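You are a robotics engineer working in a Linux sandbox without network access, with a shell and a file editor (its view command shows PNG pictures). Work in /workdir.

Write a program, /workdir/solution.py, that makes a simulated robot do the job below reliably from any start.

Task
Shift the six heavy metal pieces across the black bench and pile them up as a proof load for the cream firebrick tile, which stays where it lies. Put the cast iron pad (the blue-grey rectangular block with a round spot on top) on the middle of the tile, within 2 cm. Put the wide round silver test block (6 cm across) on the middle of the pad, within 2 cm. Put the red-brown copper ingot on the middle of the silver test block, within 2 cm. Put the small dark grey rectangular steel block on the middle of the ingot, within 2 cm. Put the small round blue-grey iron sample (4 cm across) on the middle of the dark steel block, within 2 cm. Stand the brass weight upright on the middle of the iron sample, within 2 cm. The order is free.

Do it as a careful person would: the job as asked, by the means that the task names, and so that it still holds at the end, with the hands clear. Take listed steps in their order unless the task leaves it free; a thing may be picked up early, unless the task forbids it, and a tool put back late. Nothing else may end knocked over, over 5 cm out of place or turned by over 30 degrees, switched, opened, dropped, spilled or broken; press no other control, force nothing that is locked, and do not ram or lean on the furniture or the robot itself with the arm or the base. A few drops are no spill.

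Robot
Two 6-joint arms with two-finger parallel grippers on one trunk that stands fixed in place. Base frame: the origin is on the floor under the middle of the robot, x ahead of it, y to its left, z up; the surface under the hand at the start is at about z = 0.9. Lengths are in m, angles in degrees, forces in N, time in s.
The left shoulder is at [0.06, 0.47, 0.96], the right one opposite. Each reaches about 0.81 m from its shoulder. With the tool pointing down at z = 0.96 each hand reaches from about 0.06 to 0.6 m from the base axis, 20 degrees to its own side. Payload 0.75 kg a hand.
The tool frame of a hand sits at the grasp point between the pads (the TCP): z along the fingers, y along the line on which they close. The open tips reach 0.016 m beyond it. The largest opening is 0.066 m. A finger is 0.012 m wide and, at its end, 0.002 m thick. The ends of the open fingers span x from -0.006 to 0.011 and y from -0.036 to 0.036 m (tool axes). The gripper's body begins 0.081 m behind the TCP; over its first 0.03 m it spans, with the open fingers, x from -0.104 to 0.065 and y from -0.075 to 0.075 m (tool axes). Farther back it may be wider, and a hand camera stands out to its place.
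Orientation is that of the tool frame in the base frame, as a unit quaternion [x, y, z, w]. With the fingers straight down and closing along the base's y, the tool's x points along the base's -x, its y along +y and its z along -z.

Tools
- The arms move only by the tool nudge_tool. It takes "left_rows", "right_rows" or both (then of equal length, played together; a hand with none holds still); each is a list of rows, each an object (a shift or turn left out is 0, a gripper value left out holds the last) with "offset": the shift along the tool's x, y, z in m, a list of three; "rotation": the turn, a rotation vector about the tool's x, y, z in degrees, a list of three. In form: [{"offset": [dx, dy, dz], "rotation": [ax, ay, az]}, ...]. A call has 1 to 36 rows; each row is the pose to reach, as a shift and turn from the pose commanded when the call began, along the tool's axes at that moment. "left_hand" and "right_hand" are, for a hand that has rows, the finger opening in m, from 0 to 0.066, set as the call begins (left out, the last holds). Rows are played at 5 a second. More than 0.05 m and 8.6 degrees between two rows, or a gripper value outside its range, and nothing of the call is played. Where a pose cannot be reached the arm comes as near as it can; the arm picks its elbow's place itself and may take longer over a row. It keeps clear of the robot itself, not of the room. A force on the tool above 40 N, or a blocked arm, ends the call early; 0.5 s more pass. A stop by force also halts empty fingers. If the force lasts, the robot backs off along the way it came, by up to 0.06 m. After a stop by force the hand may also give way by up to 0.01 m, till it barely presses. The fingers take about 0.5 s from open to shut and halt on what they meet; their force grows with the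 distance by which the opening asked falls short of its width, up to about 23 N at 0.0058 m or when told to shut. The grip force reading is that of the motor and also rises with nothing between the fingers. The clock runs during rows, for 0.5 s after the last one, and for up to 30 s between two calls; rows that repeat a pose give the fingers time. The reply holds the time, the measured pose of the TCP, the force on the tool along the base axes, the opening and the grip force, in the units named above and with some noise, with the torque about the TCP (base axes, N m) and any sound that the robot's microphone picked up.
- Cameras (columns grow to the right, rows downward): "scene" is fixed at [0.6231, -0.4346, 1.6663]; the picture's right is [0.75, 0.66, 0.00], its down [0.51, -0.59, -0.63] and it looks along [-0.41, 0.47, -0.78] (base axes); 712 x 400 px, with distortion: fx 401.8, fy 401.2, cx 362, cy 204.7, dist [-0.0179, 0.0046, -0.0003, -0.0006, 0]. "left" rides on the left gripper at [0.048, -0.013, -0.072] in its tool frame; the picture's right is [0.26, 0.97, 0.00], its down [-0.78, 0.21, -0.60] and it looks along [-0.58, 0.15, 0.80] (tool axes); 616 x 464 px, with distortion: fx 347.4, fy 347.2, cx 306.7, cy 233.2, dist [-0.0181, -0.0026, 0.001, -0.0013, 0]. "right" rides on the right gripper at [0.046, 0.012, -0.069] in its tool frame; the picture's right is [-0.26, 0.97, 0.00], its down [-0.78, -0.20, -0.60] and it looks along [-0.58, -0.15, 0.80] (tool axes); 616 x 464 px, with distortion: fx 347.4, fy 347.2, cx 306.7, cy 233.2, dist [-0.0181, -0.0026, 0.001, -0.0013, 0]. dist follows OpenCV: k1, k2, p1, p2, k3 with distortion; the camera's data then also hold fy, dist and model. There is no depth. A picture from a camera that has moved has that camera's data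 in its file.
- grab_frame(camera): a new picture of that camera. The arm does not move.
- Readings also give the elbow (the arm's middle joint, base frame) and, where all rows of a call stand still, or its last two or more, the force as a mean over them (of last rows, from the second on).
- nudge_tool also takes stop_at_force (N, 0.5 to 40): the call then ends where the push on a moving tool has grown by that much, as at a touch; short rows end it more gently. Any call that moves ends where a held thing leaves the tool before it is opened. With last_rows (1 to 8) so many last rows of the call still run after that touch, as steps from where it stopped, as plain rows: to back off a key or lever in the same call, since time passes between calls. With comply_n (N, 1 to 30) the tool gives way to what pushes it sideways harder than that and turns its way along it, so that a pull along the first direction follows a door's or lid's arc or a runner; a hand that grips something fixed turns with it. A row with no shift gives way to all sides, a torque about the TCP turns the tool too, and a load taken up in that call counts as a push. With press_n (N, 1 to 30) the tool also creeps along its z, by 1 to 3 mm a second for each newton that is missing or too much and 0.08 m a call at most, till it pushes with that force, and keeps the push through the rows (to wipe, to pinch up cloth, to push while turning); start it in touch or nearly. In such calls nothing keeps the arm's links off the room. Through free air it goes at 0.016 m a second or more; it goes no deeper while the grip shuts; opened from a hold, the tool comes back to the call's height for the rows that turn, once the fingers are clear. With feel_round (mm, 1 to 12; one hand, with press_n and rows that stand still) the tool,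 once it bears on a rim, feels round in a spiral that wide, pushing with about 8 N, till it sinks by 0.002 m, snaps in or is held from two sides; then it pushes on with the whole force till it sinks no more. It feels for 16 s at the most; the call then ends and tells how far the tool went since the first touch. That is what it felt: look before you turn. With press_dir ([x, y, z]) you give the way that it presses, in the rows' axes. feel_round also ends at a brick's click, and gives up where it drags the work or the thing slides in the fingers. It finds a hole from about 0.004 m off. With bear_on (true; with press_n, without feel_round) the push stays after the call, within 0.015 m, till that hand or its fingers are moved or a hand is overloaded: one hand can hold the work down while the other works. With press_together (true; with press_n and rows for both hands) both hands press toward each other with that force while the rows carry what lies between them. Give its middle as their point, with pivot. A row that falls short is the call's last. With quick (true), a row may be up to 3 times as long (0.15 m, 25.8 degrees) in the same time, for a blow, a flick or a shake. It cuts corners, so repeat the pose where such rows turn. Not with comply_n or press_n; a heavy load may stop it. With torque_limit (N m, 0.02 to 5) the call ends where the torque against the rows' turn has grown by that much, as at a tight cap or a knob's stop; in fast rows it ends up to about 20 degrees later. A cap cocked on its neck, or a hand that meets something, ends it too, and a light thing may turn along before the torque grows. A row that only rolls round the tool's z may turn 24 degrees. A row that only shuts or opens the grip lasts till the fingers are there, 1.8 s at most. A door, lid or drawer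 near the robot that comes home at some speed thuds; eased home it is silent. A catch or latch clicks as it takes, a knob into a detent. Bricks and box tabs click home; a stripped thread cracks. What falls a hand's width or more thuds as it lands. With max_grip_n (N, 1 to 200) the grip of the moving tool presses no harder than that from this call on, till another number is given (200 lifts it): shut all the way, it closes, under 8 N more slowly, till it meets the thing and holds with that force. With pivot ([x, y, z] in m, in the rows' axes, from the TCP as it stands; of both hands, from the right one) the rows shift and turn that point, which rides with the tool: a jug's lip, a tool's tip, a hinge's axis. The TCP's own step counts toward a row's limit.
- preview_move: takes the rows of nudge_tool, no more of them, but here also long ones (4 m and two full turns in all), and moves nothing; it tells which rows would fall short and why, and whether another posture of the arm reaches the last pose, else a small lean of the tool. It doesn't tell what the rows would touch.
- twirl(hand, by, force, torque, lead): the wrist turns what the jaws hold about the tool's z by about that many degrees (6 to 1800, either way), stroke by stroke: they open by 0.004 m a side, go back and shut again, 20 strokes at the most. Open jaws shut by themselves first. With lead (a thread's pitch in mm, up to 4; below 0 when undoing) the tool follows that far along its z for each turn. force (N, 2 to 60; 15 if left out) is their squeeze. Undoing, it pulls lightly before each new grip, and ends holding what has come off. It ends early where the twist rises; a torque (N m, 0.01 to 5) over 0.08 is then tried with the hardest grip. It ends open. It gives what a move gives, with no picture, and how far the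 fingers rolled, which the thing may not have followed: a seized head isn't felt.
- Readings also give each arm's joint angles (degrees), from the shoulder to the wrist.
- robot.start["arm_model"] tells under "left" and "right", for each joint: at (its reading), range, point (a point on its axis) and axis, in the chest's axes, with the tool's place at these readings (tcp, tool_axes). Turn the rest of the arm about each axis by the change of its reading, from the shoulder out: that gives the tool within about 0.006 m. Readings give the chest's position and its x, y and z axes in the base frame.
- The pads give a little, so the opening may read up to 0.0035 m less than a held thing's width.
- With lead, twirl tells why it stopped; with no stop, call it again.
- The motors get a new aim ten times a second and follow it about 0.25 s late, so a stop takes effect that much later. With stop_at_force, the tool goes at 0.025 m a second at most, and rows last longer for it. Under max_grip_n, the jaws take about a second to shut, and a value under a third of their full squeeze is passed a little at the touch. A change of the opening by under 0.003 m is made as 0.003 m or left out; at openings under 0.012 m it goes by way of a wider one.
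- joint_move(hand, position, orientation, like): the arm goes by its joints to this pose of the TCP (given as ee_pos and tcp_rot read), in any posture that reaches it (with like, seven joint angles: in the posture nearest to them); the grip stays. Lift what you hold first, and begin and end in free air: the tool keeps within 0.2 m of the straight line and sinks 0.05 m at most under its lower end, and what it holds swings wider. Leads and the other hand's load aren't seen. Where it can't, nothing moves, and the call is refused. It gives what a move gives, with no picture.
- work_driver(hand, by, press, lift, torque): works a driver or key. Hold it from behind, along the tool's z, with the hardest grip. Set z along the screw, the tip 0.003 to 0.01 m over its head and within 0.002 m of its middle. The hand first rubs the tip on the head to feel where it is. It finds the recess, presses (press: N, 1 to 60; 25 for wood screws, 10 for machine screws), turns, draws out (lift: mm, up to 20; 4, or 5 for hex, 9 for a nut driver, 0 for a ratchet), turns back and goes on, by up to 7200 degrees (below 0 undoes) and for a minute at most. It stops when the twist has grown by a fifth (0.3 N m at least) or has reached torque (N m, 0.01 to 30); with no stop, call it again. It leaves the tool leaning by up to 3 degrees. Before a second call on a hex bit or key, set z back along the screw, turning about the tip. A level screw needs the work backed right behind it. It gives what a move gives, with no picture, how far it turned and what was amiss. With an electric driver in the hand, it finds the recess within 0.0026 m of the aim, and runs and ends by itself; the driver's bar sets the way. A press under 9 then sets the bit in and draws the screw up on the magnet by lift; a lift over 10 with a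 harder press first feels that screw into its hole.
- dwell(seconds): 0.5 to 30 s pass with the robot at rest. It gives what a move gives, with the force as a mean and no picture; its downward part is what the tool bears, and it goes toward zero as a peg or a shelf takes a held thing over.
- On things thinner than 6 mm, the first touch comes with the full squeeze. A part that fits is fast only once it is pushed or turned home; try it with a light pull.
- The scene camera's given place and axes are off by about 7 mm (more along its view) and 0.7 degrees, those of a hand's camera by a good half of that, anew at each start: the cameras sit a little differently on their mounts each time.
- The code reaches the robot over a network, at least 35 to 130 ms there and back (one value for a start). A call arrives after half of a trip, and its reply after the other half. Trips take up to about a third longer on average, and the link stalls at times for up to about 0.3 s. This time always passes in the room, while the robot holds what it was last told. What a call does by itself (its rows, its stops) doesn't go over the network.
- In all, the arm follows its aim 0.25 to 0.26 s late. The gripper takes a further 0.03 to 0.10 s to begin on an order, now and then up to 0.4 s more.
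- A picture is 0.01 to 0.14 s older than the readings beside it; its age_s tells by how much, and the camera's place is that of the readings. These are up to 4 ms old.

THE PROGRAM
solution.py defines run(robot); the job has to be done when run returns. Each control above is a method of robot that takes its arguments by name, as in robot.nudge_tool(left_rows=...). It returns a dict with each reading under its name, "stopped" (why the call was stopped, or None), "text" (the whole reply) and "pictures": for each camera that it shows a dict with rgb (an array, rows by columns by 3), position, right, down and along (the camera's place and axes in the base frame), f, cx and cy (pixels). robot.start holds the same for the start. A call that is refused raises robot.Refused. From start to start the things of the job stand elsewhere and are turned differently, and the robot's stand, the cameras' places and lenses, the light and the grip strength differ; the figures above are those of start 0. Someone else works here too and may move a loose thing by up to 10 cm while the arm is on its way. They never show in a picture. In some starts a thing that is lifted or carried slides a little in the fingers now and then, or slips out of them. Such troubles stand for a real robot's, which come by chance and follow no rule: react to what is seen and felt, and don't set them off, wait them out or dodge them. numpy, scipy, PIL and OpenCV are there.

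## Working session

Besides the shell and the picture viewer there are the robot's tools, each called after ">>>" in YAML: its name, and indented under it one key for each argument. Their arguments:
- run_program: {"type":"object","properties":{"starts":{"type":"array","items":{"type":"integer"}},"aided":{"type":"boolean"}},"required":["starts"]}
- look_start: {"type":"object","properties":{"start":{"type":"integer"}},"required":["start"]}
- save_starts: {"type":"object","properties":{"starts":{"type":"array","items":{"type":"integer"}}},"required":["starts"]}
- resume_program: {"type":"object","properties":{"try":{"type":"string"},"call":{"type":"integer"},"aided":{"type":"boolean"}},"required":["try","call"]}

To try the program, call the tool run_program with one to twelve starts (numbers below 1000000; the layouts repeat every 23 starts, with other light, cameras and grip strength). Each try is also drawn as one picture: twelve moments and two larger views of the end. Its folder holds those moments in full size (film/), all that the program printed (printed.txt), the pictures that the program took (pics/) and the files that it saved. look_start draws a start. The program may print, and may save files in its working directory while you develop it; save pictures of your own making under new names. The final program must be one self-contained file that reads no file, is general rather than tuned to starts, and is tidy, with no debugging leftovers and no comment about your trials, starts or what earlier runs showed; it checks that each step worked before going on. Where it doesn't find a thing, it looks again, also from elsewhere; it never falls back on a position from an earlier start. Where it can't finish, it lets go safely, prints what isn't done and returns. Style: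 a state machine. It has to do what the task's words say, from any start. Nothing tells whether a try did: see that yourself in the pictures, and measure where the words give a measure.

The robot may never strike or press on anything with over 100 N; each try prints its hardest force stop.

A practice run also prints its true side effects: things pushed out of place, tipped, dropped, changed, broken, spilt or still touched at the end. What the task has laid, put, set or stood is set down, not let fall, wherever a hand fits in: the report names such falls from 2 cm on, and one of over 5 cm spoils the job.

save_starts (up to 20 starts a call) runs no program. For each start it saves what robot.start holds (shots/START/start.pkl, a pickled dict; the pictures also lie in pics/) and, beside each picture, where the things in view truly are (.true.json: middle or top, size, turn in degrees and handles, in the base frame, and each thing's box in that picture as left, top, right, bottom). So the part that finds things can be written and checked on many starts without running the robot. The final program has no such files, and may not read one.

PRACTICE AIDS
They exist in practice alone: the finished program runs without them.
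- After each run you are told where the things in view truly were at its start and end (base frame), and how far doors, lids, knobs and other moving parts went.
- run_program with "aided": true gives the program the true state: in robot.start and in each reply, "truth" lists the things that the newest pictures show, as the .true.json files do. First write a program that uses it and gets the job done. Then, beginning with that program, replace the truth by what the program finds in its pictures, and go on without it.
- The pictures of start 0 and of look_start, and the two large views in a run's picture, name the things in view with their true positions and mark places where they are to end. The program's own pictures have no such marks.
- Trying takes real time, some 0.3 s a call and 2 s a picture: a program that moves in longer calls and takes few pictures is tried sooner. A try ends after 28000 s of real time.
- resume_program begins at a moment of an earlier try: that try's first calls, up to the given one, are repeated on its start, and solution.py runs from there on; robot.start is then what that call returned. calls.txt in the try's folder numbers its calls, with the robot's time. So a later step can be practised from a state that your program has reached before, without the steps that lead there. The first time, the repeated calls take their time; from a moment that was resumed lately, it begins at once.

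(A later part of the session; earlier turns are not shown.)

>>> run_program:
  starts: [124,125,126,127,128,129,130,131,132,133,134]

```text
start 124: the program ran to its end; ended at 349 s after 207 calls; force stops 0; side effects: none; picture: runs/032_start124/film.png
truly, at the start (base frame, m): cast iron pad middle [0.344, -0.229, 0.91], turned -90.0 degrees; firebrick tile middle [0.33, -0.105, 0.916], turned 176.0 degrees; hardness test block middle [0.314, 0.038, 0.907], turned 67.0 degrees; copper ingot sample middle [0.422, -0.205, 0.911], turned -90.0 degrees; steel block middle [0.3, 0.203, 0.912], turned 159.0 degrees; spark sample middle [0.295, 0.13, 0.909], turned -73.0 degrees; brass weight middle [0.523, -0.115, 0.929], turned 131.0 degrees; metallurgical microscope power switch middle [0.385, 0.1, 0.941], turned to -0.0 degrees (shut 0.0, open 24.0); metallurgical microscope photo button middle [0.385, 0.148, 0.946], slid to -0.0 (shut 0.0, open 0.004); microscope lamp knob middle [0.379, 0.21, 0.94], turned to 0.0 degrees (shut 0.0, open 120.0); focus knob middle [0.46, 0.06, 0.948], turned to 0.0 degrees (shut 0.0, open 270.0); specimen mount middle [0.36, 0.28, 0.91], turned -110.0 degrees; objective turret middle [0.617, 0.158, 1.017], turned to 0.0 degrees (shut 0.0, open 120.0); dishes drawer middle [0.515, 0.12, 0.764], slid to 0.0 (shut 0.0, open 0.44)
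truly, at the end (base frame, m): cast iron pad middle [0.329, -0.105, 0.942], turned -4.0 degrees; firebrick tile middle [0.33, -0.105, 0.916], turned 176.0 degrees; hardness test block middle [0.329, -0.104, 0.959], turned 65.0 degrees; copper ingot sample middle [0.329, -0.103, 0.978], turned -79.0 degrees; steel block middle [0.332, -0.103, 1.001], turned 116.0 degrees; spark sample middle [0.332, -0.102, 1.023], turned -91.0 degrees; brass weight middle [0.332, -0.102, 1.061], turned 143.0 degrees; specimen dryer power switch middle [0.455, 0.52, 0.943], turned to -0.0 degrees (shut 0.0, open 24.0); specimen dryer heat switch middle [0.455, 0.47, 0.943], turned to -0.0 degrees (shut 0.0, open 24.0); ultrasonic bath power switch middle [0.444, 0.647, 0.945], turned to -0.0 degrees (shut 0.0, open 24.0); dryer fan middle [0.55, 0.48, 0.982], turned to 0.0 degrees (shut 0.0, open 360.0); bath timer knob middle [0.438, 0.745, 0.943], turned to 0.0 degrees (shut 0.0, open 120.0)
truly, parts that move: metallurgical microscope power switch turns from 0 (shut) to 24 (open) degrees: -0 at the start, -0 to -0 on the way, -0 at the end; metallurgical microscope photo button slides from 0 (shut) to 4 (open) mm: -0 at the start, -0 to -0 on the way, -0 at the end; microscope lamp knob turns from 0 (shut) to 120 (open) degrees: 0 at the start, 0 to 0 on the way, 0 at the end; focus knob turns from 0 (shut) to 270 (open) degrees: 0 at the start, 0 to 0 on the way, 0 at the end; objective turret turns from 0 (shut) to 120 (open) degrees: 0 at the start, 0 to 0 on the way, 0 at the end; dishes drawer slides from 0 (shut) to 440 (open) mm: 0 at the start, 0 to 0 on the way, 0 at the end; specimen dryer heat switch turns from 0 (shut) to 24 (open) degrees: -0 at the start, -0 to -0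 on the way, -0 at the end; specimen dryer power switch turns from 0 (shut) to 24 (open) degrees: -0 at the start, -0 to -0 on the way, -0 at the end
The pile is complete.

start 125: the program ran to its end; ended at 458 s after 246 calls; force stops 0; side effects: none; picture: runs/032_start125/film.png
truly, at the start (base frame, m): cast iron pad middle [0.417, -0.308, 0.91], turned -90.0 degrees; firebrick tile middle [0.407, -0.096, 0.916], turned 157.0 degrees; hardness test block middle [0.345, 0.008, 0.907], turned 86.0 degrees; copper ingot sample middle [0.565, -0.262, 0.911], turned -90.0 degrees; steel block middle [0.396, 0.078, 0.912], turned 22.0 degrees; spark sample middle [0.358, 0.164, 0.909], turned 151.0 degrees; brass weight middle [0.544, -0.123, 0.929], turned 7.0 degrees; metallurgical microscope photo button middle [0.434, 0.048, 0.946], slid to -0.0 (shut 0.0, open 0.004); microscope lamp knob middle [0.429, 0.11, 0.94], turned to 0.0 degrees (shut 0.0, open 120.0); metallurgical microscope power switch middle [0.435, 0.0, 0.941], turned to -0.0 degrees (shut 0.0, open 24.0); focus knob middle [0.51, -0.04, 0.948], turned to 0.0 degrees (shut 0.0, open 270.0); specimen mount middle [0.37, 0.259, 0.91], turned -110.0 degrees; objective turret middle [0.667, 0.058, 1.017], turned to 0.0 degrees (shut 0.0, open 120.0); specimen dryer heat switch middle [0.505, 0.37, 0.943], turned to -0.0 degrees (shut 0.0, open 24.0); dishes drawer middle [0.565, 0.02, 0.764], slid to 0.0 (shut 0.0, open 0.44)
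truly, at the end (base frame, m): cast iron pad middle [0.406, -0.096, 0.942], turned 7.0 degrees; firebrick tile middle [0.407, -0.096, 0.916], turned 157.0 degrees; hardness test block middle [0.407, -0.095, 0.959], turned 78.0 degrees; copper ingot sample middle [0.407, -0.095, 0.978], turned -83.0 degrees; steel block middle [0.408, -0.094, 1.001], turned 81.0 degrees; spark sample middle [0.408, -0.094, 1.023], turned 143.0 degrees; brass weight middle [0.407, -0.094, 1.061], turned 13.0 degrees; ultrasonic bath power switch middle [0.494, 0.547, 0.945], turned to -0.0 degrees (shut 0.0, open 24.0); specimen dryer power switch middle [0.505, 0.42, 0.943], turned to -0.0 degrees (shut 0.0, open 24.0); bath timer knob middle [0.488, 0.645, 0.943], turned to 0.0 degrees (shut 0.0, open 120.0); specimen dryer heat switch middle [0.505, 0.37, 0.943], turned to -0.0 degrees (shut 0.0, open 24.0); specimen mount middle [0.37, 0.259, 0.91], turned -110.0 degrees
truly, parts that move: metallurgical microscope photo button slides from 0 (shut) to 4 (open) mm: -0 at the start, -0 to -0 on the way, -0 at the end; microscope lamp knob turns from 0 (shut) to 120 (open) degrees: 0 at the start, 0 to 0 on the way, 0 at the end; metallurgical microscope power switch turns from 0 (shut) to 24 (open) degrees: -0 at the start, -0 to -0 on the way, -0 at the end; focus knob turns from 0 (shut) to 270 (open) degrees: 0 at the start, 0 to 0 on the way, 0 at the end; objective turret turns from 0 (shut) to 120 (open) degrees: 0 at the start, 0 to 0 on the way, 0 at the end; specimen dryer heat switch turns from 0 (shut) to 24 (open) degrees: -0 at the start, -0 to -0 on the way, -0 at the end; dishes drawer slides from 0 (shut) to 440 (open) mm: 0 at the start, 0 to 0 on the way, 0 at the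 end; specimen dryer power switch turns from 0 (shut) to 24 (open) degrees: -0 at the start, -0 to -0 on the way, -0 at the end
The pile is complete.

start 126: the program ran to its end; ended at 572 s after 295 calls; force stops 0; side effects: none; picture: runs/032_start126/film.png
truly, at the start (base frame, m): cast iron pad middle [0.386, -0.288, 0.91], turned -90.0 degrees; firebrick tile middle [0.391, -0.136, 0.916], turned 78.0 degrees; hardness test block middle [0.35, -0.001, 0.907], turned 155.0 degrees; copper ingot sample middle [0.444, -0.325, 0.911], turned -90.0 degrees; steel block middle [0.41, 0.155, 0.912], turned -82.0 degrees; spark sample middle [0.342, 0.17, 0.909], turned -161.0 degrees; brass weight middle [0.479, -0.118, 0.929], turned -78.0 degrees; metallurgical microscope photo button middle [0.434, 0.048, 0.946], slid to -0.0 (shut 0.0, open 0.004); microscope lamp knob middle [0.429, 0.11, 0.94], turned to 0.0 degrees (shut 0.0, open 120.0); metallurgical microscope power switch middle [0.435, 0.0, 0.941], turned to -0.0 degrees (shut 0.0, open 24.0); specimen mount middle [0.37, 0.241, 0.91], turned -110.0 degrees; focus knob middle [0.51, -0.04, 0.948], turned to 0.0 degrees (shut 0.0, open 270.0); objective turret middle [0.667, 0.058, 1.017], turned to 0.0 degrees (shut 0.0, open 120.0); specimen dryer heat switch middle [0.505, 0.37, 0.943], turned to -0.0 degrees (shut 0.0, open 24.0); specimen dryer power switch middle [0.505, 0.42, 0.943], turned to -0.0 degrees (shut 0.0, open 24.0)
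truly, at the end (base frame, m): cast iron pad middle [0.391, -0.136, 0.942], turned -101.0 degrees; firebrick tile middle [0.391, -0.136, 0.916], turned 78.0 degrees; hardness test block middle [0.391, -0.135, 0.959], turned 144.0 degrees; copper ingot sample middle [0.392, -0.134, 0.978], turned -101.0 degrees; steel block middle [0.392, -0.135, 1.001], turned -101.0 degrees; spark sample middle [0.394, -0.135, 1.023], turned -173.0 degrees; brass weight middle [0.394, -0.136, 1.061], turned -79.0 degrees; specimen dryer power switch middle [0.505, 0.42, 0.943], turned to -0.0 degrees (shut 0.0, open 24.0); specimen dryer heat switch middle [0.505, 0.37, 0.943], turned to -0.0 degrees (shut 0.0, open 24.0); specimen mount middle [0.37, 0.241, 0.91], turned -110.0 degrees; dryer fan middle [0.6, 0.38, 0.982], turned to 0.0 degrees (shut 0.0, open 360.0)
truly, parts that move: metallurgical microscope photo button slides from 0 (shut) to 4 (open) mm: -0 at the start, -0 to -0 on the way, -0 at the end; microscope lamp knob turns from 0 (shut) to 120 (open) degrees: 0 at the start, 0 to 0 on the way, 0 at the end; metallurgical microscope power switch turns from 0 (shut) to 24 (open) degrees: -0 at the start, -0 to -0 on the way, -0 at the end; focus knob turns from 0 (shut) to 270 (open) degrees: 0 at the start, 0 to 0 on the way, 0 at the end; objective turret turns from 0 (shut) to 120 (open) degrees: 0 at the start, 0 to 0 on the way, 0 at the end; specimen dryer heat switch turns from 0 (shut) to 24 (open) degrees: -0 at the start, -0 to -0 on the way, -0 at the end; specimen dryer power switch turns from 0 (shut) to 24 (open) degrees: -0 at the start, -0 to -0 on the way, -0 at the end; dryer fan turns from 0 (shut) to 360 (open) degrees: 0 at the start, 0 to 0 on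 the way, 0 at the end
The pile is complete.

start 127: the program ran to its end; ended at 458 s after 242 calls; force stops 0; side effects: none; picture: runs/032_start127/film.png
truly, at the start (base frame, m): cast iron pad middle [0.42, -0.148, 0.91], turned -90.0 degrees; firebrick tile middle [0.349, 0.015, 0.916], turned -120.0 degrees; hardness test block middle [0.344, 0.135, 0.907], turned 96.0 degrees; copper ingot sample middle [0.511, -0.098, 0.911], turned -90.0 degrees; steel block middle [0.356, 0.215, 0.912], turned 77.0 degrees; spark sample middle [0.293, 0.256, 0.909], turned -74.0 degrees; brass weight middle [0.566, 0.029, 0.929], turned -158.0 degrees; metallurgical microscope photo button middle [0.385, 0.198, 0.946], slid to -0.0 (shut 0.0, open 0.004); metallurgical microscope power switch middle [0.385, 0.15, 0.941], turned to -0.0 degrees (shut 0.0, open 24.0); microscope lamp knob middle [0.379, 0.26, 0.94], turned to 0.0 degrees (shut 0.0, open 120.0); focus knob middle [0.46, 0.11, 0.948], turned to 0.0 degrees (shut 0.0, open 270.0); specimen mount middle [0.32, 0.361, 0.91], turned -110.0 degrees; objective turret middle [0.617, 0.208, 1.017], turned to 0.0 degrees (shut 0.0, open 120.0); dishes drawer middle [0.515, 0.17, 0.764], slid to 0.0 (shut 0.0, open 0.44); specimen dryer heat switch middle [0.455, 0.52, 0.943], turned to -0.0 degrees (shut 0.0, open 24.0)
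truly, at the end (base frame, m): cast iron pad middle [0.35, 0.016, 0.942], turned -120.0 degrees; firebrick tile middle [0.349, 0.015, 0.916], turned -120.0 degrees; hardness test block middle [0.351, 0.014, 0.959], turned 80.0 degrees; copper ingot sample middle [0.35, 0.013, 0.978], turned -75.0 degrees; steel block middle [0.351, 0.014, 1.001], turned 60.0 degrees; spark sample middle [0.353, 0.013, 1.023], turned -90.0 degrees; brass weight middle [0.352, 0.013, 1.061], turned -145.0 degrees; specimen mount middle [0.32, 0.361, 0.91], turned -110.0 degrees; ultrasonic bath power switch middle [0.444, 0.697, 0.945], turned to -0.0 degrees (shut 0.0, open 24.0); microscope lamp knob middle [0.379, 0.26, 0.94], turned to 0.0 degrees (shut 0.0, open 120.0); ultrasonic bath start button middle [0.444, 0.738, 0.952], slid to -0.0 (shut 0.0, open 0.004); metallurgical microscope photo button middle [0.385, 0.198, 0.946], slid to -0.0 (shut 0.0, open 0.004); bath timer knob middle [0.438, 0.795, 0.943], turned to 0.0 degrees (shut 0.0, open 120.0); metallurgical microscope power switch middle [0.385, 0.15, 0.941], turned to -0.0 degrees (shut 0.0, open 24.0)
truly, parts that move: metallurgical microscope photo button slides from 0 (shut) to 4 (open) mm: -0 at the start, -0 to -0 on the way, -0 at the end; metallurgical microscope power switch turns from 0 (shut) to 24 (open) degrees: -0 at the start, -0 to -0 on the way, -0 at the end; microscope lamp knob turns from 0 (shut) to 120 (open) degrees: 0 at the start, 0 to 0 on the way, 0 at the end; focus knob turns from 0 (shut) to 270 (open) degrees: 0 at the start, 0 to 0 on the way, 0 at the end; objective turret turns from 0 (shut) to 120 (open) degrees: 0 at the start, 0 to 0 on the way, 0 at the end; dishes drawer slides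 from 0 (shut) to 440 (open) mm: 0 at the start, 0 to 0 on the way, 0 at the end; specimen dryer heat switch turns from 0 (shut) to 24 (open) degrees: -0 at the start, -0 to -0 on the way, -0 at the end; ultrasonic bath power switch turns from 0 (shut) to 24 (open) degrees: -0 at the start, -0 to -0 on the way, -0 at the end
The pile is complete.

start 128: the program ran to its end; ended at 372 s after 212 calls; force stops 0; side effects: none; picture: runs/032_start128/film.png
truly, at the start (base frame, m): cast iron pad middle [0.336, -0.138, 0.91], turned -90.0 degrees; firebrick tile middle [0.332, -0.014, 0.916], turned 42.0 degrees; hardness test block middle [0.315, 0.1, 0.907], turned -90.0 degrees; copper ingot sample middle [0.479, -0.224, 0.911], turned -90.0 degrees; steel block middle [0.345, 0.166, 0.912], turned 174.0 degrees; spark sample middle [0.336, 0.264, 0.909], turned -63.0 degrees; brass weight middle [0.509, -0.106, 0.929], turned -94.0 degrees; microscope lamp knob middle [0.379, 0.21, 0.94], turned to 0.0 degrees (shut 0.0, open 120.0); metallurgical microscope photo button middle [0.385, 0.148, 0.946], slid to -0.0 (shut 0.0, open 0.004); metallurgical microscope power switch middle [0.385, 0.1, 0.941], turned to -0.0 degrees (shut 0.0, open 24.0); specimen mount middle [0.32, 0.33, 0.91], turned -110.0 degrees; objective turret middle [0.617, 0.158, 1.017], turned to 0.0 degrees (shut 0.0, open 120.0); specimen dryer heat switch middle [0.455, 0.47, 0.943], turned to -0.0 degrees (shut 0.0, open 24.0); specimen dryer power switch middle [0.455, 0.52, 0.943], turned to -0.0 degrees (shut 0.0, open 24.0); dryer fan middle [0.55, 0.48, 0.982], turned to 0.0 degrees (shut 0.0, open 360.0); dishes drawer middle [0.515, 0.12, 0.764],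 slid to 0.0 (shut 0.0, open 0.44)
truly, at the end (base frame, m): cast iron pad middle [0.333, -0.014, 0.942], turned -139.0 degrees; firebrick tile middle [0.332, -0.014, 0.916], turned 42.0 degrees; hardness test block middle [0.333, -0.015, 0.959], turned -124.0 degrees; copper ingot sample middle [0.334, -0.014, 0.978], turned -94.0 degrees; steel block middle [0.334, -0.015, 1.001], turned 131.0 degrees; spark sample middle [0.334, -0.016, 1.023], turned -53.0 degrees; brass weight middle [0.337, -0.013, 1.061], turned -68.0 degrees; specimen mount middle [0.32, 0.33, 0.91], turned -110.0 degrees; dryer fan middle [0.55, 0.48, 0.982], turned to 0.0 degrees (shut 0.0, open 360.0); microscope lamp knob middle [0.379, 0.21, 0.94], turned to 0.0 degrees (shut 0.0, open 120.0); metallurgical microscope photo button middle [0.385, 0.148, 0.946], slid to -0.0 (shut 0.0, open 0.004)
truly, parts that move: microscope lamp knob turns from 0 (shut) to 120 (open) degrees: 0 at the start, 0 to 0 on the way, 0 at the end; metallurgical microscope photo button slides from 0 (shut) to 4 (open) mm: -0 at the start, -0 to -0 on the way, -0 at the end; metallurgical microscope power switch turns from 0 (shut) to 24 (open) degrees: -0 at the start, -0 to -0 on the way, -0 at the end; objective turret turns from 0 (shut) to 120 (open) degrees: 0 at the start, 0 to 0 on the way, 0 at the end; specimen dryer heat switch turns from 0 (shut) to 24 (open) degrees: -0 at the start, -0 to -0 on the way, -0 at the end; specimen dryer power switch turns from 0 (shut) to 24 (open) degrees: -0 at the start, -0 to -0 on the way, -0 at the end; dryer fan turns from 0 (shut) to 360 (open) degrees: 0 at the start, 0 to 0 on the way, 0 at the end; dishes drawer slides from 0 (shut) to 440 (open) mm: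 0 at the start, 0 to 0 on the way, 0 at the end
The pile is complete.

start 129: the program ran to its end; ended at 383 s after 209 calls; force stops 0; side effects: none; picture: runs/032_start129/film.png
truly, at the start (base frame, m): cast iron pad middle [0.399, -0.083, 0.91], turned -90.0 degrees; firebrick tile middle [0.309, -0.047, 0.916], turned 97.0 degrees; hardness test block middle [0.32, 0.074, 0.907], turned -167.0 degrees; copper ingot sample middle [0.486, -0.22, 0.911], turned -90.0 degrees; steel block middle [0.341, 0.173, 0.912], turned 153.0 degrees; spark sample middle [0.353, 0.238, 0.909], turned 12.0 degrees; brass weight middle [0.538, -0.079, 0.929], turned 64.0 degrees; metallurgical microscope photo button middle [0.385, 0.098, 0.946], slid to -0.0 (shut 0.0, open 0.004); microscope lamp knob middle [0.379, 0.16, 0.94], turned to 0.0 degrees (shut 0.0, open 120.0); metallurgical microscope power switch middle [0.385, 0.05, 0.941], turned to -0.0 degrees (shut 0.0, open 24.0); specimen mount middle [0.32, 0.302, 0.91], turned -110.0 degrees; focus knob middle [0.46, 0.01, 0.948], turned to 0.0 degrees (shut 0.0, open 270.0); objective turret middle [0.617, 0.108, 1.017], turned to 0.0 degrees (shut 0.0, open 120.0); specimen dryer heat switch middle [0.455, 0.42, 0.943], turned to -0.0 degrees (shut 0.0, open 24.0); specimen dryer power switch middle [0.455, 0.47, 0.943], turned to -0.0 degrees (shut 0.0, open 24.0); dishes drawer middle [0.515, 0.07, 0.764], slid to 0.0 (shut 0.0, open 0.44)
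truly, at the end (base frame, m): cast iron pad middle [0.308, -0.047, 0.942], turned -83.0 degrees; firebrick tile middle [0.309, -0.047, 0.916], turned 97.0 degrees; hardness test block middle [0.308, -0.047, 0.959], turned -175.0 degrees; copper ingot sample middle [0.308, -0.047, 0.978], turned -113.0 degrees; steel block middle [0.308, -0.049, 1.001], turned 126.0 degrees; spark sample middle [0.309, -0.051, 1.023], turned 18.0 degrees; brass weight middle [0.308, -0.048, 1.061], turned 85.0 degrees; specimen dryer power switch middle [0.455, 0.47, 0.943], turned to -0.0 degrees (shut 0.0, open 24.0); ultrasonic bath power switch middle [0.444, 0.597, 0.945], turned to -0.0 degrees (shut 0.0, open 24.0); specimen dryer heat switch middle [0.455, 0.42, 0.943], turned to -0.0 degrees (shut 0.0, open 24.0); specimen mount middle [0.32, 0.302, 0.91], turned -110.0 degrees; bath timer knob middle [0.438, 0.695, 0.943], turned to 0.0 degrees (shut 0.0, open 120.0); microscope lamp knob middle [0.379, 0.16, 0.94], turned to 0.0 degrees (shut 0.0, open 120.0)
truly, parts that move: metallurgical microscope photo button slides from 0 (shut) to 4 (open) mm: -0 at the start, -0 to -0 on the way, -0 at the end; microscope lamp knob turns from 0 (shut) to 120 (open) degrees: 0 at the start, 0 to 0 on the way, 0 at the end; metallurgical microscope power switch turns from 0 (shut) to 24 (open) degrees: -0 at the start, -0 to -0 on the way, -0 at the end; focus knob turns from 0 (shut) to 270 (open) degrees: 0 at the start, 0 to 0 on the way, 0 at the end; objective turret turns from 0 (shut) to 120 (open) degrees: 0 at the start, 0 to 0 on the way, 0 at the end; specimen dryer heat switch turns from 0 (shut) to 24 (open) degrees: -0 at the start, -0 to -0 on the way, -0 at the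 end; specimen dryer power switch turns from 0 (shut) to 24 (open) degrees: -0 at the start, -0 to -0 on the way, -0 at the end; dishes drawer slides from 0 (shut) to 440 (open) mm: 0 at the start, 0 to 0 on the way, 0 at the end
The pile is complete.

start 130: the program ran to its end; ended at 422 s after 237 calls; force stops 0; side effects: none; picture: runs/032_start130/film.png
truly, at the start (base frame, m): cast iron pad middle [0.395, -0.294, 0.91], turned -90.0 degrees; firebrick tile middle [0.381, -0.099, 0.916], turned 112.0 degrees; hardness test block middle [0.359, 0.029, 0.907], turned 117.0 degrees; copper ingot sample middle [0.491, -0.166, 0.911], turned -90.0 degrees; steel block middle [0.351, 0.132, 0.912], turned -168.0 degrees; spark sample middle [0.394, 0.204, 0.909], turned -45.0 degrees; brass weight middle [0.607, -0.171, 0.929], turned -137.0 degrees; microscope lamp knob middle [0.429, 0.11, 0.94], turned to 0.0 degrees (shut 0.0, open 120.0); metallurgical microscope photo button middle [0.434, 0.048, 0.946], slid to -0.0 (shut 0.0, open 0.004); metallurgical microscope power switch middle [0.435, 0.0, 0.941], turned to -0.0 degrees (shut 0.0, open 24.0); specimen mount middle [0.37, 0.274, 0.91], turned -110.0 degrees; focus knob middle [0.51, -0.04, 0.948], turned to 0.0 degrees (shut 0.0, open 270.0); objective turret middle [0.667, 0.058, 1.017], turned to 0.0 degrees (shut 0.0, open 120.0); specimen dryer power switch middle [0.505, 0.42, 0.943], turned to -0.0 degrees (shut 0.0, open 24.0)
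truly, at the end (base frame, m): cast iron pad middle [0.38, -0.098, 0.942], turned -83.0 degrees; firebrick tile middle [0.381, -0.099, 0.916], turned 112.0 degrees; hardness test block middle [0.381, -0.097, 0.959], turned 110.0 degrees; copper ingot sample middle [0.381, -0.095, 0.978], turned -82.0 degrees; steel block middle [0.38, -0.097, 1.001], turned 113.0 degrees; spark sample middle [0.382, -0.096, 1.023], turned -50.0 degrees; brass weight middle [0.381, -0.095, 1.061], turned -113.0 degrees; ultrasonic bath power switch middle [0.494, 0.547, 0.945], turned to -0.0 degrees (shut 0.0, open 24.0); specimen dryer power switch middle [0.505, 0.42, 0.943], turned to -0.0 degrees (shut 0.0, open 24.0); bath timer knob middle [0.488, 0.645, 0.943], turned to 0.0 degrees (shut 0.0, open 120.0); specimen mount middle [0.37, 0.274, 0.91], turned -110.0 degrees
truly, parts that move: microscope lamp knob turns from 0 (shut) to 120 (open) degrees: 0 at the start, 0 to 0 on the way, 0 at the end; metallurgical microscope photo button slides from 0 (shut) to 4 (open) mm: -0 at the start, -0 to -0 on the way, -0 at the end; metallurgical microscope power switch turns from 0 (shut) to 24 (open) degrees: -0 at the start, -0 to -0 on the way, -0 at the end; focus knob turns from 0 (shut) to 270 (open) degrees: 0 at the start, 0 to 0 on the way, 0 at the end; objective turret turns from 0 (shut) to 120 (open) degrees: 0 at the start, 0 to 0 on the way, 0 at the end; specimen dryer power switch turns from 0 (shut) to 24 (open) degrees: -0 at the start, -0 to -0 on the way, -0 at the end; specimen dryer heat switch turns from 0 (shut) to 24 (open) degrees: -0 at the start, -0 to -0 on the way, -0 at the end; ultrasonic bath power switch turns from 0 (shut) to 24 (open) degrees: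 -0 at the start, -0 to -0 on the way, -0 at the end
The pile is complete.

start 131: the program ran to its end; ended at 458 s after 244 calls; force stops 0; side effects: none; picture: runs/032_start131/film.png
truly, at the start (base frame, m): cast iron pad middle [0.326, -0.249, 0.91], turned -90.0 degrees; firebrick tile middle [0.323, -0.023, 0.916], turned 8.0 degrees; hardness test block middle [0.353, 0.074, 0.907], turned 102.0 degrees; copper ingot sample middle [0.387, -0.196, 0.911], turned -90.0 degrees; steel block middle [0.352, 0.167, 0.912], turned 162.0 degrees; spark sample middle [0.298, 0.255, 0.909], turned -15.0 degrees; brass weight middle [0.559, -0.077, 0.929], turned -97.0 degrees; microscope lamp knob middle [0.379, 0.16, 0.94], turned to 0.0 degrees (shut 0.0, open 120.0); metallurgical microscope power switch middle [0.385, 0.05, 0.941], turned to -0.0 degrees (shut 0.0, open 24.0); specimen mount middle [0.32, 0.319, 0.91], turned -110.0 degrees; focus knob middle [0.46, 0.01, 0.948], turned to 0.0 degrees (shut 0.0, open 270.0); objective turret middle [0.617, 0.108, 1.017], turned to 0.0 degrees (shut 0.0, open 120.0); specimen dryer heat switch middle [0.455, 0.42, 0.943], turned to -0.0 degrees (shut 0.0, open 24.0); specimen dryer power switch middle [0.455, 0.47, 0.943], turned to -0.0 degrees (shut 0.0, open 24.0); dryer fan middle [0.55, 0.43, 0.982], turned to 0.0 degrees (shut 0.0, open 360.0); dishes drawer middle [0.515, 0.07, 0.764], slid to 0.0 (shut 0.0, open 0.44)
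truly, at the end (base frame, m): cast iron pad middle [0.324, -0.023, 0.942], turned -157.0 degrees; firebrick tile middle [0.323, -0.023, 0.916], turned 8.0 degrees; hardness test block middle [0.324, -0.023, 0.959], turned 95.0 degrees; copper ingot sample middle [0.325, -0.022, 0.978], turned -97.0 degrees; steel block middle [0.325, -0.022, 1.001], turned 143.0 degrees; spark sample middle [0.325, -0.023, 1.023], turned -81.0 degrees; brass weight middle [0.324, -0.023, 1.061], turned -74.0 degrees; specimen dryer power switch middle [0.455, 0.47, 0.943], turned to -0.0 degrees (shut 0.0, open 24.0); specimen dryer heat switch middle [0.455, 0.42, 0.943], turned to -0.0 degrees (shut 0.0, open 24.0); ultrasonic bath power switch middle [0.444, 0.597, 0.945], turned to -0.0 degrees (shut 0.0, open 24.0); specimen mount middle [0.32, 0.319, 0.91], turned -110.0 degrees; bath timer knob middle [0.438, 0.695, 0.943], turned to 0.0 degrees (shut 0.0, open 120.0); dryer fan middle [0.55, 0.43, 0.982], turned to 0.0 degrees (shut 0.0, open 360.0); microscope lamp knob middle [0.379, 0.16, 0.94], turned to 0.0 degrees (shut 0.0, open 120.0)
truly, parts that move: microscope lamp knob turns from 0 (shut) to 120 (open) degrees: 0 at the start, 0 to 0 on the way, 0 at the end; metallurgical microscope power switch turns from 0 (shut) to 24 (open) degrees: -0 at the start, -0 to -0 on the way, -0 at the end; focus knob turns from 0 (shut) to 270 (open) degrees: 0 at the start, 0 to 0 on the way, 0 at the end; objective turret turns from 0 (shut) to 120 (open) degrees: 0 at the start, 0 to 0 on the way, 0 at the end; specimen dryer heat switch turns from 0 (shut) to 24 (open) degrees: -0 at the start, -0 to -0 on the way, -0 at the end; specimen dryer power switch turns from 0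 (shut) to 24 (open) degrees: -0 at the start, -0 to -0 on the way, -0 at the end; dryer fan turns from 0 (shut) to 360 (open) degrees: 0 at the start, 0 to 0 on the way, 0 at the end; dishes drawer slides from 0 (shut) to 440 (open) mm: 0 at the start, 0 to 0 on the way, 0 at the end
The pile is complete.

start 132: the program ran to its end; ended at 502 s after 275 calls; force stops 0; side effects: none; picture: runs/032_start132/film.png
truly, at the start (base frame, m): cast iron pad middle [0.381, -0.231, 0.91], turned -90.0 degrees; firebrick tile middle [0.352, -0.083, 0.916], turned -40.0 degrees; hardness test block middle [0.335, 0.032, 0.907], turned -105.0 degrees; copper ingot sample middle [0.522, -0.327, 0.911], turned -90.0 degrees; steel block middle [0.357, 0.116, 0.912], turned 126.0 degrees; spark sample middle [0.359, 0.192, 0.909], turned 139.0 degrees; brass weight middle [0.543, -0.151, 0.929], turned 88.0 degrees; microscope lamp knob middle [0.379, 0.11, 0.94], turned to 0.0 degrees (shut 0.0, open 120.0); metallurgical microscope photo button middle [0.384, 0.048, 0.946], slid to -0.0 (shut 0.0, open 0.004); metallurgical microscope power switch middle [0.385, 0.0, 0.941], turned to -0.0 degrees (shut 0.0, open 24.0); specimen mount middle [0.32, 0.266, 0.91], turned -110.0 degrees; focus knob middle [0.46, -0.04, 0.948], turned to 0.0 degrees (shut 0.0, open 270.0); specimen dryer heat switch middle [0.455, 0.37, 0.943], turned to -0.0 degrees (shut 0.0, open 24.0); objective turret middle [0.617, 0.058, 1.017], turned to 0.0 degrees (shut 0.0, open 120.0); dishes drawer middle [0.515, 0.02, 0.764], slid to 0.0 (shut 0.0, open 0.44)
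truly, at the end (base frame, m): cast iron pad middle [0.352, -0.082, 0.942], turned -86.0 degrees; firebrick tile middle [0.352, -0.083, 0.916], turned -40.0 degrees; hardness test block middle [0.353, -0.08, 0.959], turned -117.0 degrees; copper ingot sample middle [0.355, -0.081, 0.978], turned -101.0 degrees; steel block middle [0.354, -0.081, 1.001], turned 95.0 degrees; spark sample middle [0.355, -0.081, 1.023], turned 146.0 degrees; brass weight middle [0.356, -0.08, 1.061], turned 109.0 degrees; bath timer knob middle [0.438, 0.645, 0.943], turned to 0.0 degrees (shut 0.0, open 120.0); specimen mount middle [0.32, 0.266, 0.91], turned -110.0 degrees
truly, parts that move: microscope lamp knob turns from 0 (shut) to 120 (open) degrees: 0 at the start, 0 to 0 on the way, 0 at the end; metallurgical microscope photo button slides from 0 (shut) to 4 (open) mm: -0 at the start, -0 to -0 on the way, -0 at the end; metallurgical microscope power switch turns from 0 (shut) to 24 (open) degrees: -0 at the start, -0 to -0 on the way, -0 at the end; focus knob turns from 0 (shut) to 270 (open) degrees: 0 at the start, 0 to 0 on the way, 0 at the end; specimen dryer heat switch turns from 0 (shut) to 24 (open) degrees: -0 at the start, -0 to -0 on the way, -0 at the end; objective turret turns from 0 (shut) to 120 (open) degrees: 0 at the start, 0 to 0 on the way, 0 at the end; dishes drawer slides from 0 (shut) to 440 (open) mm: 0 at the start, 0 to 0 on the way, 0 at the end; specimen dryer power switch turns from 0 (shut) to 24 (open) degrees: -0 at the start, -0 to -0 on the way, -0 at the end
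A move has ended early: stopped in row 4 (right hand): the held thing left the tool; the commanded pose is now the measured one
The copper ingot has slipped out.
A move has ended early: stopped in row 10 (left hand): the held thing left the tool; the commanded pose is now the measured one
The iron sample has slipped out.
The pile is complete.

start 133: the program ran to its end; ended at 502 s after 277 calls; force stops 0; side effects: none; picture: runs/032_start133/film.png
truly, at the start (base frame, m): cast iron pad middle [0.357, -0.264, 0.91], turned -90.0 degrees; firebrick tile middle [0.315, -0.136, 0.916], turned -176.0 degrees; hardness test block middle [0.312, -0.042, 0.907], turned -174.0 degrees; copper ingot sample middle [0.413, -0.289, 0.911], turned -90.0 degrees; steel block middle [0.315, 0.055, 0.912], turned -90.0 degrees; spark sample middle [0.296, 0.139, 0.909], turned -171.0 degrees; brass weight middle [0.414, -0.118, 0.929], turned 162.0 degrees; metallurgical microscope photo button middle [0.384, 0.098, 0.946], slid to -0.0 (shut 0.0, open 0.004); metallurgical microscope power switch middle [0.385, 0.05, 0.941], turned to -0.0 degrees (shut 0.0, open 24.0); microscope lamp knob middle [0.379, 0.16, 0.94], turned to 0.0 degrees (shut 0.0, open 120.0); focus knob middle [0.46, 0.01, 0.948], turned to 0.0 degrees (shut 0.0, open 270.0); specimen mount middle [0.32, 0.205, 0.91], turned -110.0 degrees; objective turret middle [0.617, 0.108, 1.017], turned to 0.0 degrees (shut 0.0, open 120.0); dishes drawer middle [0.515, 0.07, 0.764], slid to 0.0 (shut 0.0, open 0.44); specimen dryer heat switch middle [0.455, 0.42, 0.943], turned to -0.0 degrees (shut 0.0, open 24.0)
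truly, at the end (base frame, m): cast iron pad middle [0.315, -0.138, 0.942], turned 4.0 degrees; firebrick tile middle [0.315, -0.136, 0.916], turned -176.0 degrees; hardness test block middle [0.315, -0.138, 0.959], turned 173.0 degrees; copper ingot sample middle [0.314, -0.137, 0.978], turned -71.0 degrees; steel block middle [0.313, -0.138, 1.001], turned -71.0 degrees; spark sample middle [0.314, -0.138, 1.023], turned 147.0 degrees; brass weight middle [0.314, -0.137, 1.061], turned 165.0 degrees; specimen dryer power switch middle [0.455, 0.47, 0.943], turned to -0.0 degrees (shut 0.0, open 24.0); ultrasonic bath power switch middle [0.444, 0.597, 0.945], turned to -0.0 degrees (shut 0.0, open 24.0); specimen dryer heat switch middle [0.455, 0.42, 0.943], turned to -0.0 degrees (shut 0.0, open 24.0); bath timer knob middle [0.438, 0.695, 0.943], turned to 0.0 degrees (shut 0.0, open 120.0); specimen mount middle [0.32, 0.205, 0.91], turned -110.0 degrees
truly, parts that move: metallurgical microscope photo button slides from 0 (shut) to 4 (open) mm: -0 at the start, -0 to -0 on the way, -0 at the end; metallurgical microscope power switch turns from 0 (shut) to 24 (open) degrees: -0 at the start, -0 to -0 on the way, -0 at the end; microscope lamp knob turns from 0 (shut) to 120 (open) degrees: 0 at the start, 0 to 0 on the way, 0 at the end; focus knob turns from 0 (shut) to 270 (open) degrees: 0 at the start, 0 to 0 on the way, 0 at the end; objective turret turns from 0 (shut) to 120 (open) degrees: 0 at the start, 0 to 0 on the way, 0 at the end; dishes drawer slides from 0 (shut) to 440 (open) mm: 0 at the start, 0 to 0 on the way, 0 at the end; specimen dryer heat switch turns from 0 (shut) to 24 (open) degrees: -0 at the start, -0 to -0 on the way, -0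 at the end; specimen dryer power switch turns from 0 (shut) to 24 (open) degrees: -0 at the start, -0 to -0 on the way, -0 at the end
The pile is complete.

start 134: the program ran to its end; ended at 440 s after 230 calls; force stops 0; side effects: none; picture: runs/032_start134/film.png
truly, at the start (base frame, m): cast iron pad middle [0.378, -0.248, 0.91], turned -90.0 degrees; firebrick tile middle [0.311, -0.086, 0.916], turned -93.0 degrees; hardness test block middle [0.315, 0.029, 0.907], turned -90.0 degrees; copper ingot sample middle [0.477, -0.205, 0.911], turned -90.0 degrees; steel block middle [0.339, 0.104, 0.912], turned -68.0 degrees; spark sample middle [0.339, 0.179, 0.909], turned -75.0 degrees; brass weight middle [0.469, -0.12, 0.929], turned 151.0 degrees; microscope lamp knob middle [0.379, 0.11, 0.94], turned to 0.0 degrees (shut 0.0, open 120.0); metallurgical microscope photo button middle [0.384, 0.048, 0.946], slid to -0.0 (shut 0.0, open 0.004); metallurgical microscope power switch middle [0.385, 0.0, 0.941], turned to -0.0 degrees (shut 0.0, open 24.0); specimen mount middle [0.32, 0.259, 0.91], turned -110.0 degrees; focus knob middle [0.46, -0.04, 0.948], turned to 0.0 degrees (shut 0.0, open 270.0); objective turret middle [0.617, 0.058, 1.017], turned to 0.0 degrees (shut 0.0, open 120.0); specimen dryer heat switch middle [0.455, 0.37, 0.943], turned to -0.0 degrees (shut 0.0, open 24.0); specimen dryer power switch middle [0.455, 0.42, 0.943], turned to -0.0 degrees (shut 0.0, open 24.0); dishes drawer middle [0.515, 0.02, 0.764], slid to 0.0 (shut 0.0, open 0.44)
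truly, at the end (base frame, m): cast iron pad middle [0.311, -0.086, 0.942], turned -94.0 degrees; firebrick tile middle [0.311, -0.086, 0.916], turned -93.0 degrees; hardness test block middle [0.311, -0.085, 0.959], turned -94.0 degrees; copper ingot sample middle [0.311, -0.085, 0.978], turned -64.0 degrees; steel block middle [0.31, -0.084, 1.001], turned -65.0 degrees; spark sample middle [0.311, -0.085, 1.023], turned -124.0 degrees; brass weight middle [0.309, -0.087, 1.061], turned 161.0 degrees; ultrasonic bath power switch middle [0.444, 0.547, 0.945], turned to -0.0 degrees (shut 0.0, open 24.0); ultrasonic bath start button middle [0.444, 0.588, 0.952], slid to -0.0 (shut 0.0, open 0.004); specimen dryer power switch middle [0.455, 0.42, 0.943], turned to -0.0 degrees (shut 0.0, open 24.0); bath timer knob middle [0.438, 0.645, 0.943], turned to 0.0 degrees (shut 0.0, open 120.0); specimen dryer heat switch middle [0.455, 0.37, 0.943], turned to -0.0 degrees (shut 0.0, open 24.0); specimen mount middle [0.32, 0.259, 0.91], turned -110.0 degrees
truly, parts that move: microscope lamp knob turns from 0 (shut) to 120 (open) degrees: 0 at the start, 0 to 0 on the way, 0 at the end; metallurgical microscope photo button slides from 0 (shut) to 4 (open) mm: -0 at the start, -0 to -0 on the way, -0 at the end; metallurgical microscope power switch turns from 0 (shut) to 24 (open) degrees: -0 at the start, -0 to -0 on the way, -0 at the end; focus knob turns from 0 (shut) to 270 (open) degrees: 0 at the start, 0 to 0 on the way, 0 at the end; objective turret turns from 0 (shut) to 120 (open) degrees: 0 at the start, 0 to 0 on the way, 0 at the end; specimen dryer heat switch turns from 0 (shut) to 24 (open) degrees: -0 at the start, -0 to -0 on the way, -0 at the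 end; specimen dryer power switch turns from 0 (shut) to 24 (open) degrees: -0 at the start, -0 to -0 on the way, -0 at the end; dishes drawer slides from 0 (shut) to 440 (open) mm: 0 at the start, 0 to 0 on the way, 0 at the end
The pile is complete.
```

```bash
cd /workdir && md5sum solution.py /tmp/final_031.py && ls runs/032_start132 && for s in $(seq 124 134); do echo "== $s: $(tr '\n' '|' < runs/032_start$s/printed.txt | cut -c1-400)"; done
python3 - <<'E'
import numpy as np
ends={
124:[(.33,-.105,.916),(.329,-.105,.942),(.329,-.104,.959),(.329,-.103,.978),(.332,-.103,1.001),(.332,-.102,1.023),(.332,-.102,1.061)],
125:[(.407,-.096,.916),(.406,-.096,.942),(.407,-.095,.959),(.407,-.095,.978),(.408,-.094,1.001),(.408,-.094,1.023),(.407,-.094,1.061)],
126:[(.391,-.136,.916),(.391,-.136,.942),(.391,-.135,.959),(.392,-.134,.978),(.392,-.135,1.001),(.394,-.135,1.023),(.394,-.136,1.061)],
127:[(.349,.015,.916),(.35,.016,.942),(.351,.014,.959),(.35,.013,.978),(.351,.014,1.001),(.353,.013,1.023),(.352,.013,1.061)],
128:[(.332,-.014,.916),(.333,-.014,.942),(.333,-.015,.959),(.334,-.014,.978),(.334,-.015,1.001),(.334,-.016,1.023),(.337,-.013,1.061)],
129:[(.309,-.047,.916),(.308,-.047,.942),(.308,-.047,.959),(.308,-.047,.978),(.308,-.049,1.001),(.309,-.051,1.023),(.308,-.048,1.061)],
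130:[(.381,-.099,.916),(.38,-.098,.942),(.381,-.097,.959),(.381,-.095,.978),(.38,-.097,1.001),(.382,-.096,1.023),(.381,-.095,1.061)],
131:[(.323,-.023,.916),(.324,-.023,.942),(.324,-.023,.959),(.325,-.022,.978),(.325,-.022,1.001),(.325,-.023,1.023),(.324,-.023,1.061)],
132:[(.352,-.083,.916),(.352,-.082,.942),(.353,-.08,.959),(.355,-.081,.978),(.354,-.081,1.001),(.355,-.081,1.023),(.356,-.08,1.061)],
133:[(.315,-.136,.916),(.315,-.138,.942),(.315,-.138,.959),(.314,-.137,.978),(.313,-.138,1.001),(.314,-.138,1.023),(.314,-.137,1.061)],
134:[(.311,-.086,.916),(.311,-.086,.942),(.311,-.085,.959),(.311,-.085,.978),(.31,-.084,1.001),(.311,-.085,1.023),(.309,-.087,1.061)]}
for s,p in ends.items():
    p=np.array(p); print(s, np.round(np.linalg.norm(np.diff(p[:,:2],axis=0),axis=1)*1000,1))
E
ls runs/032_start132/film
```

```text
b0798b1c0f1705067e4a25bf93ba16f2  solution.py
b0798b1c0f1705067e4a25bf93ba16f2  /tmp/final_031.py
calls.txt
film
film.png
pics
printed.txt
solution.py
== 124: The pile is complete.|
== 125: The pile is complete.|
== 126: The pile is complete.|
== 127: The pile is complete.|
== 128: The pile is complete.|
== 129: The pile is complete.|
== 130: The pile is complete.|
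== 131: The pile is complete.|
== 132: A move has ended early: stopped in row 4 (right hand): the held thing left the tool; the commanded pose is now the measured one|The copper ingot has slipped out.|A move has ended early: stopped in row 10 (left hand): the held thing left the tool; the commanded pose is now the measured one|The iron sample has slipped out.|The pile is complete.|
== 133: The pile is complete.|
== 134: The pile is complete.|
124 [1. 1. 1. 3. 1. 0.]
125 [1.  1.4 0.  1.4 0.  1. ]
126 [0.  1.  1.4 1.  2.  1. ]
127 [1.4 2.2 1.4 1.4 2.2 1. ]
128 [1.  1.  1.4 1.  1.  4.2]
129 [1.  0.  0.  2.  2.2 3.2]
130 [1.4 1.4 2.  2.2 2.2 1.4]
131 [1.  0.  1.4 0.  1.  1. ]
132 [1.  2.2 2.2 1.  1.  1.4]
133 [2.  0.  1.4 1.4 1.  1. ]
134 [0.  1.  0.  1.4 1.4 2.8]
00_0s.png
01_23s.png
02_47s.png
03_68s.png
04_101s.png
05_129s.png
06_167s.png
07_215s.png
08_285s.png
09_336s.png
10_418s.png
11_502s.png
```

View /workdir/runs/032_start132/film.png

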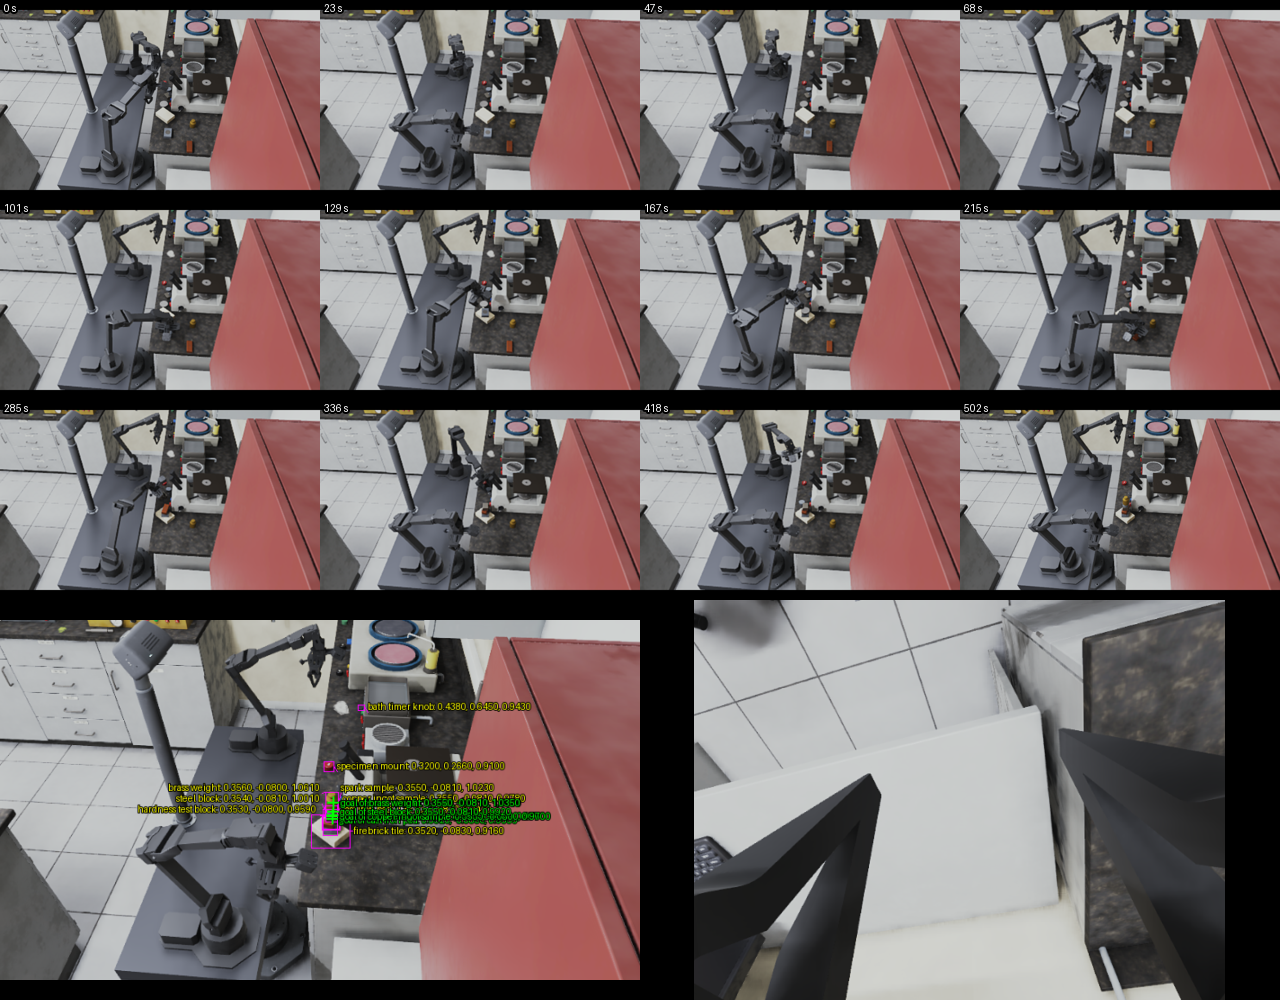

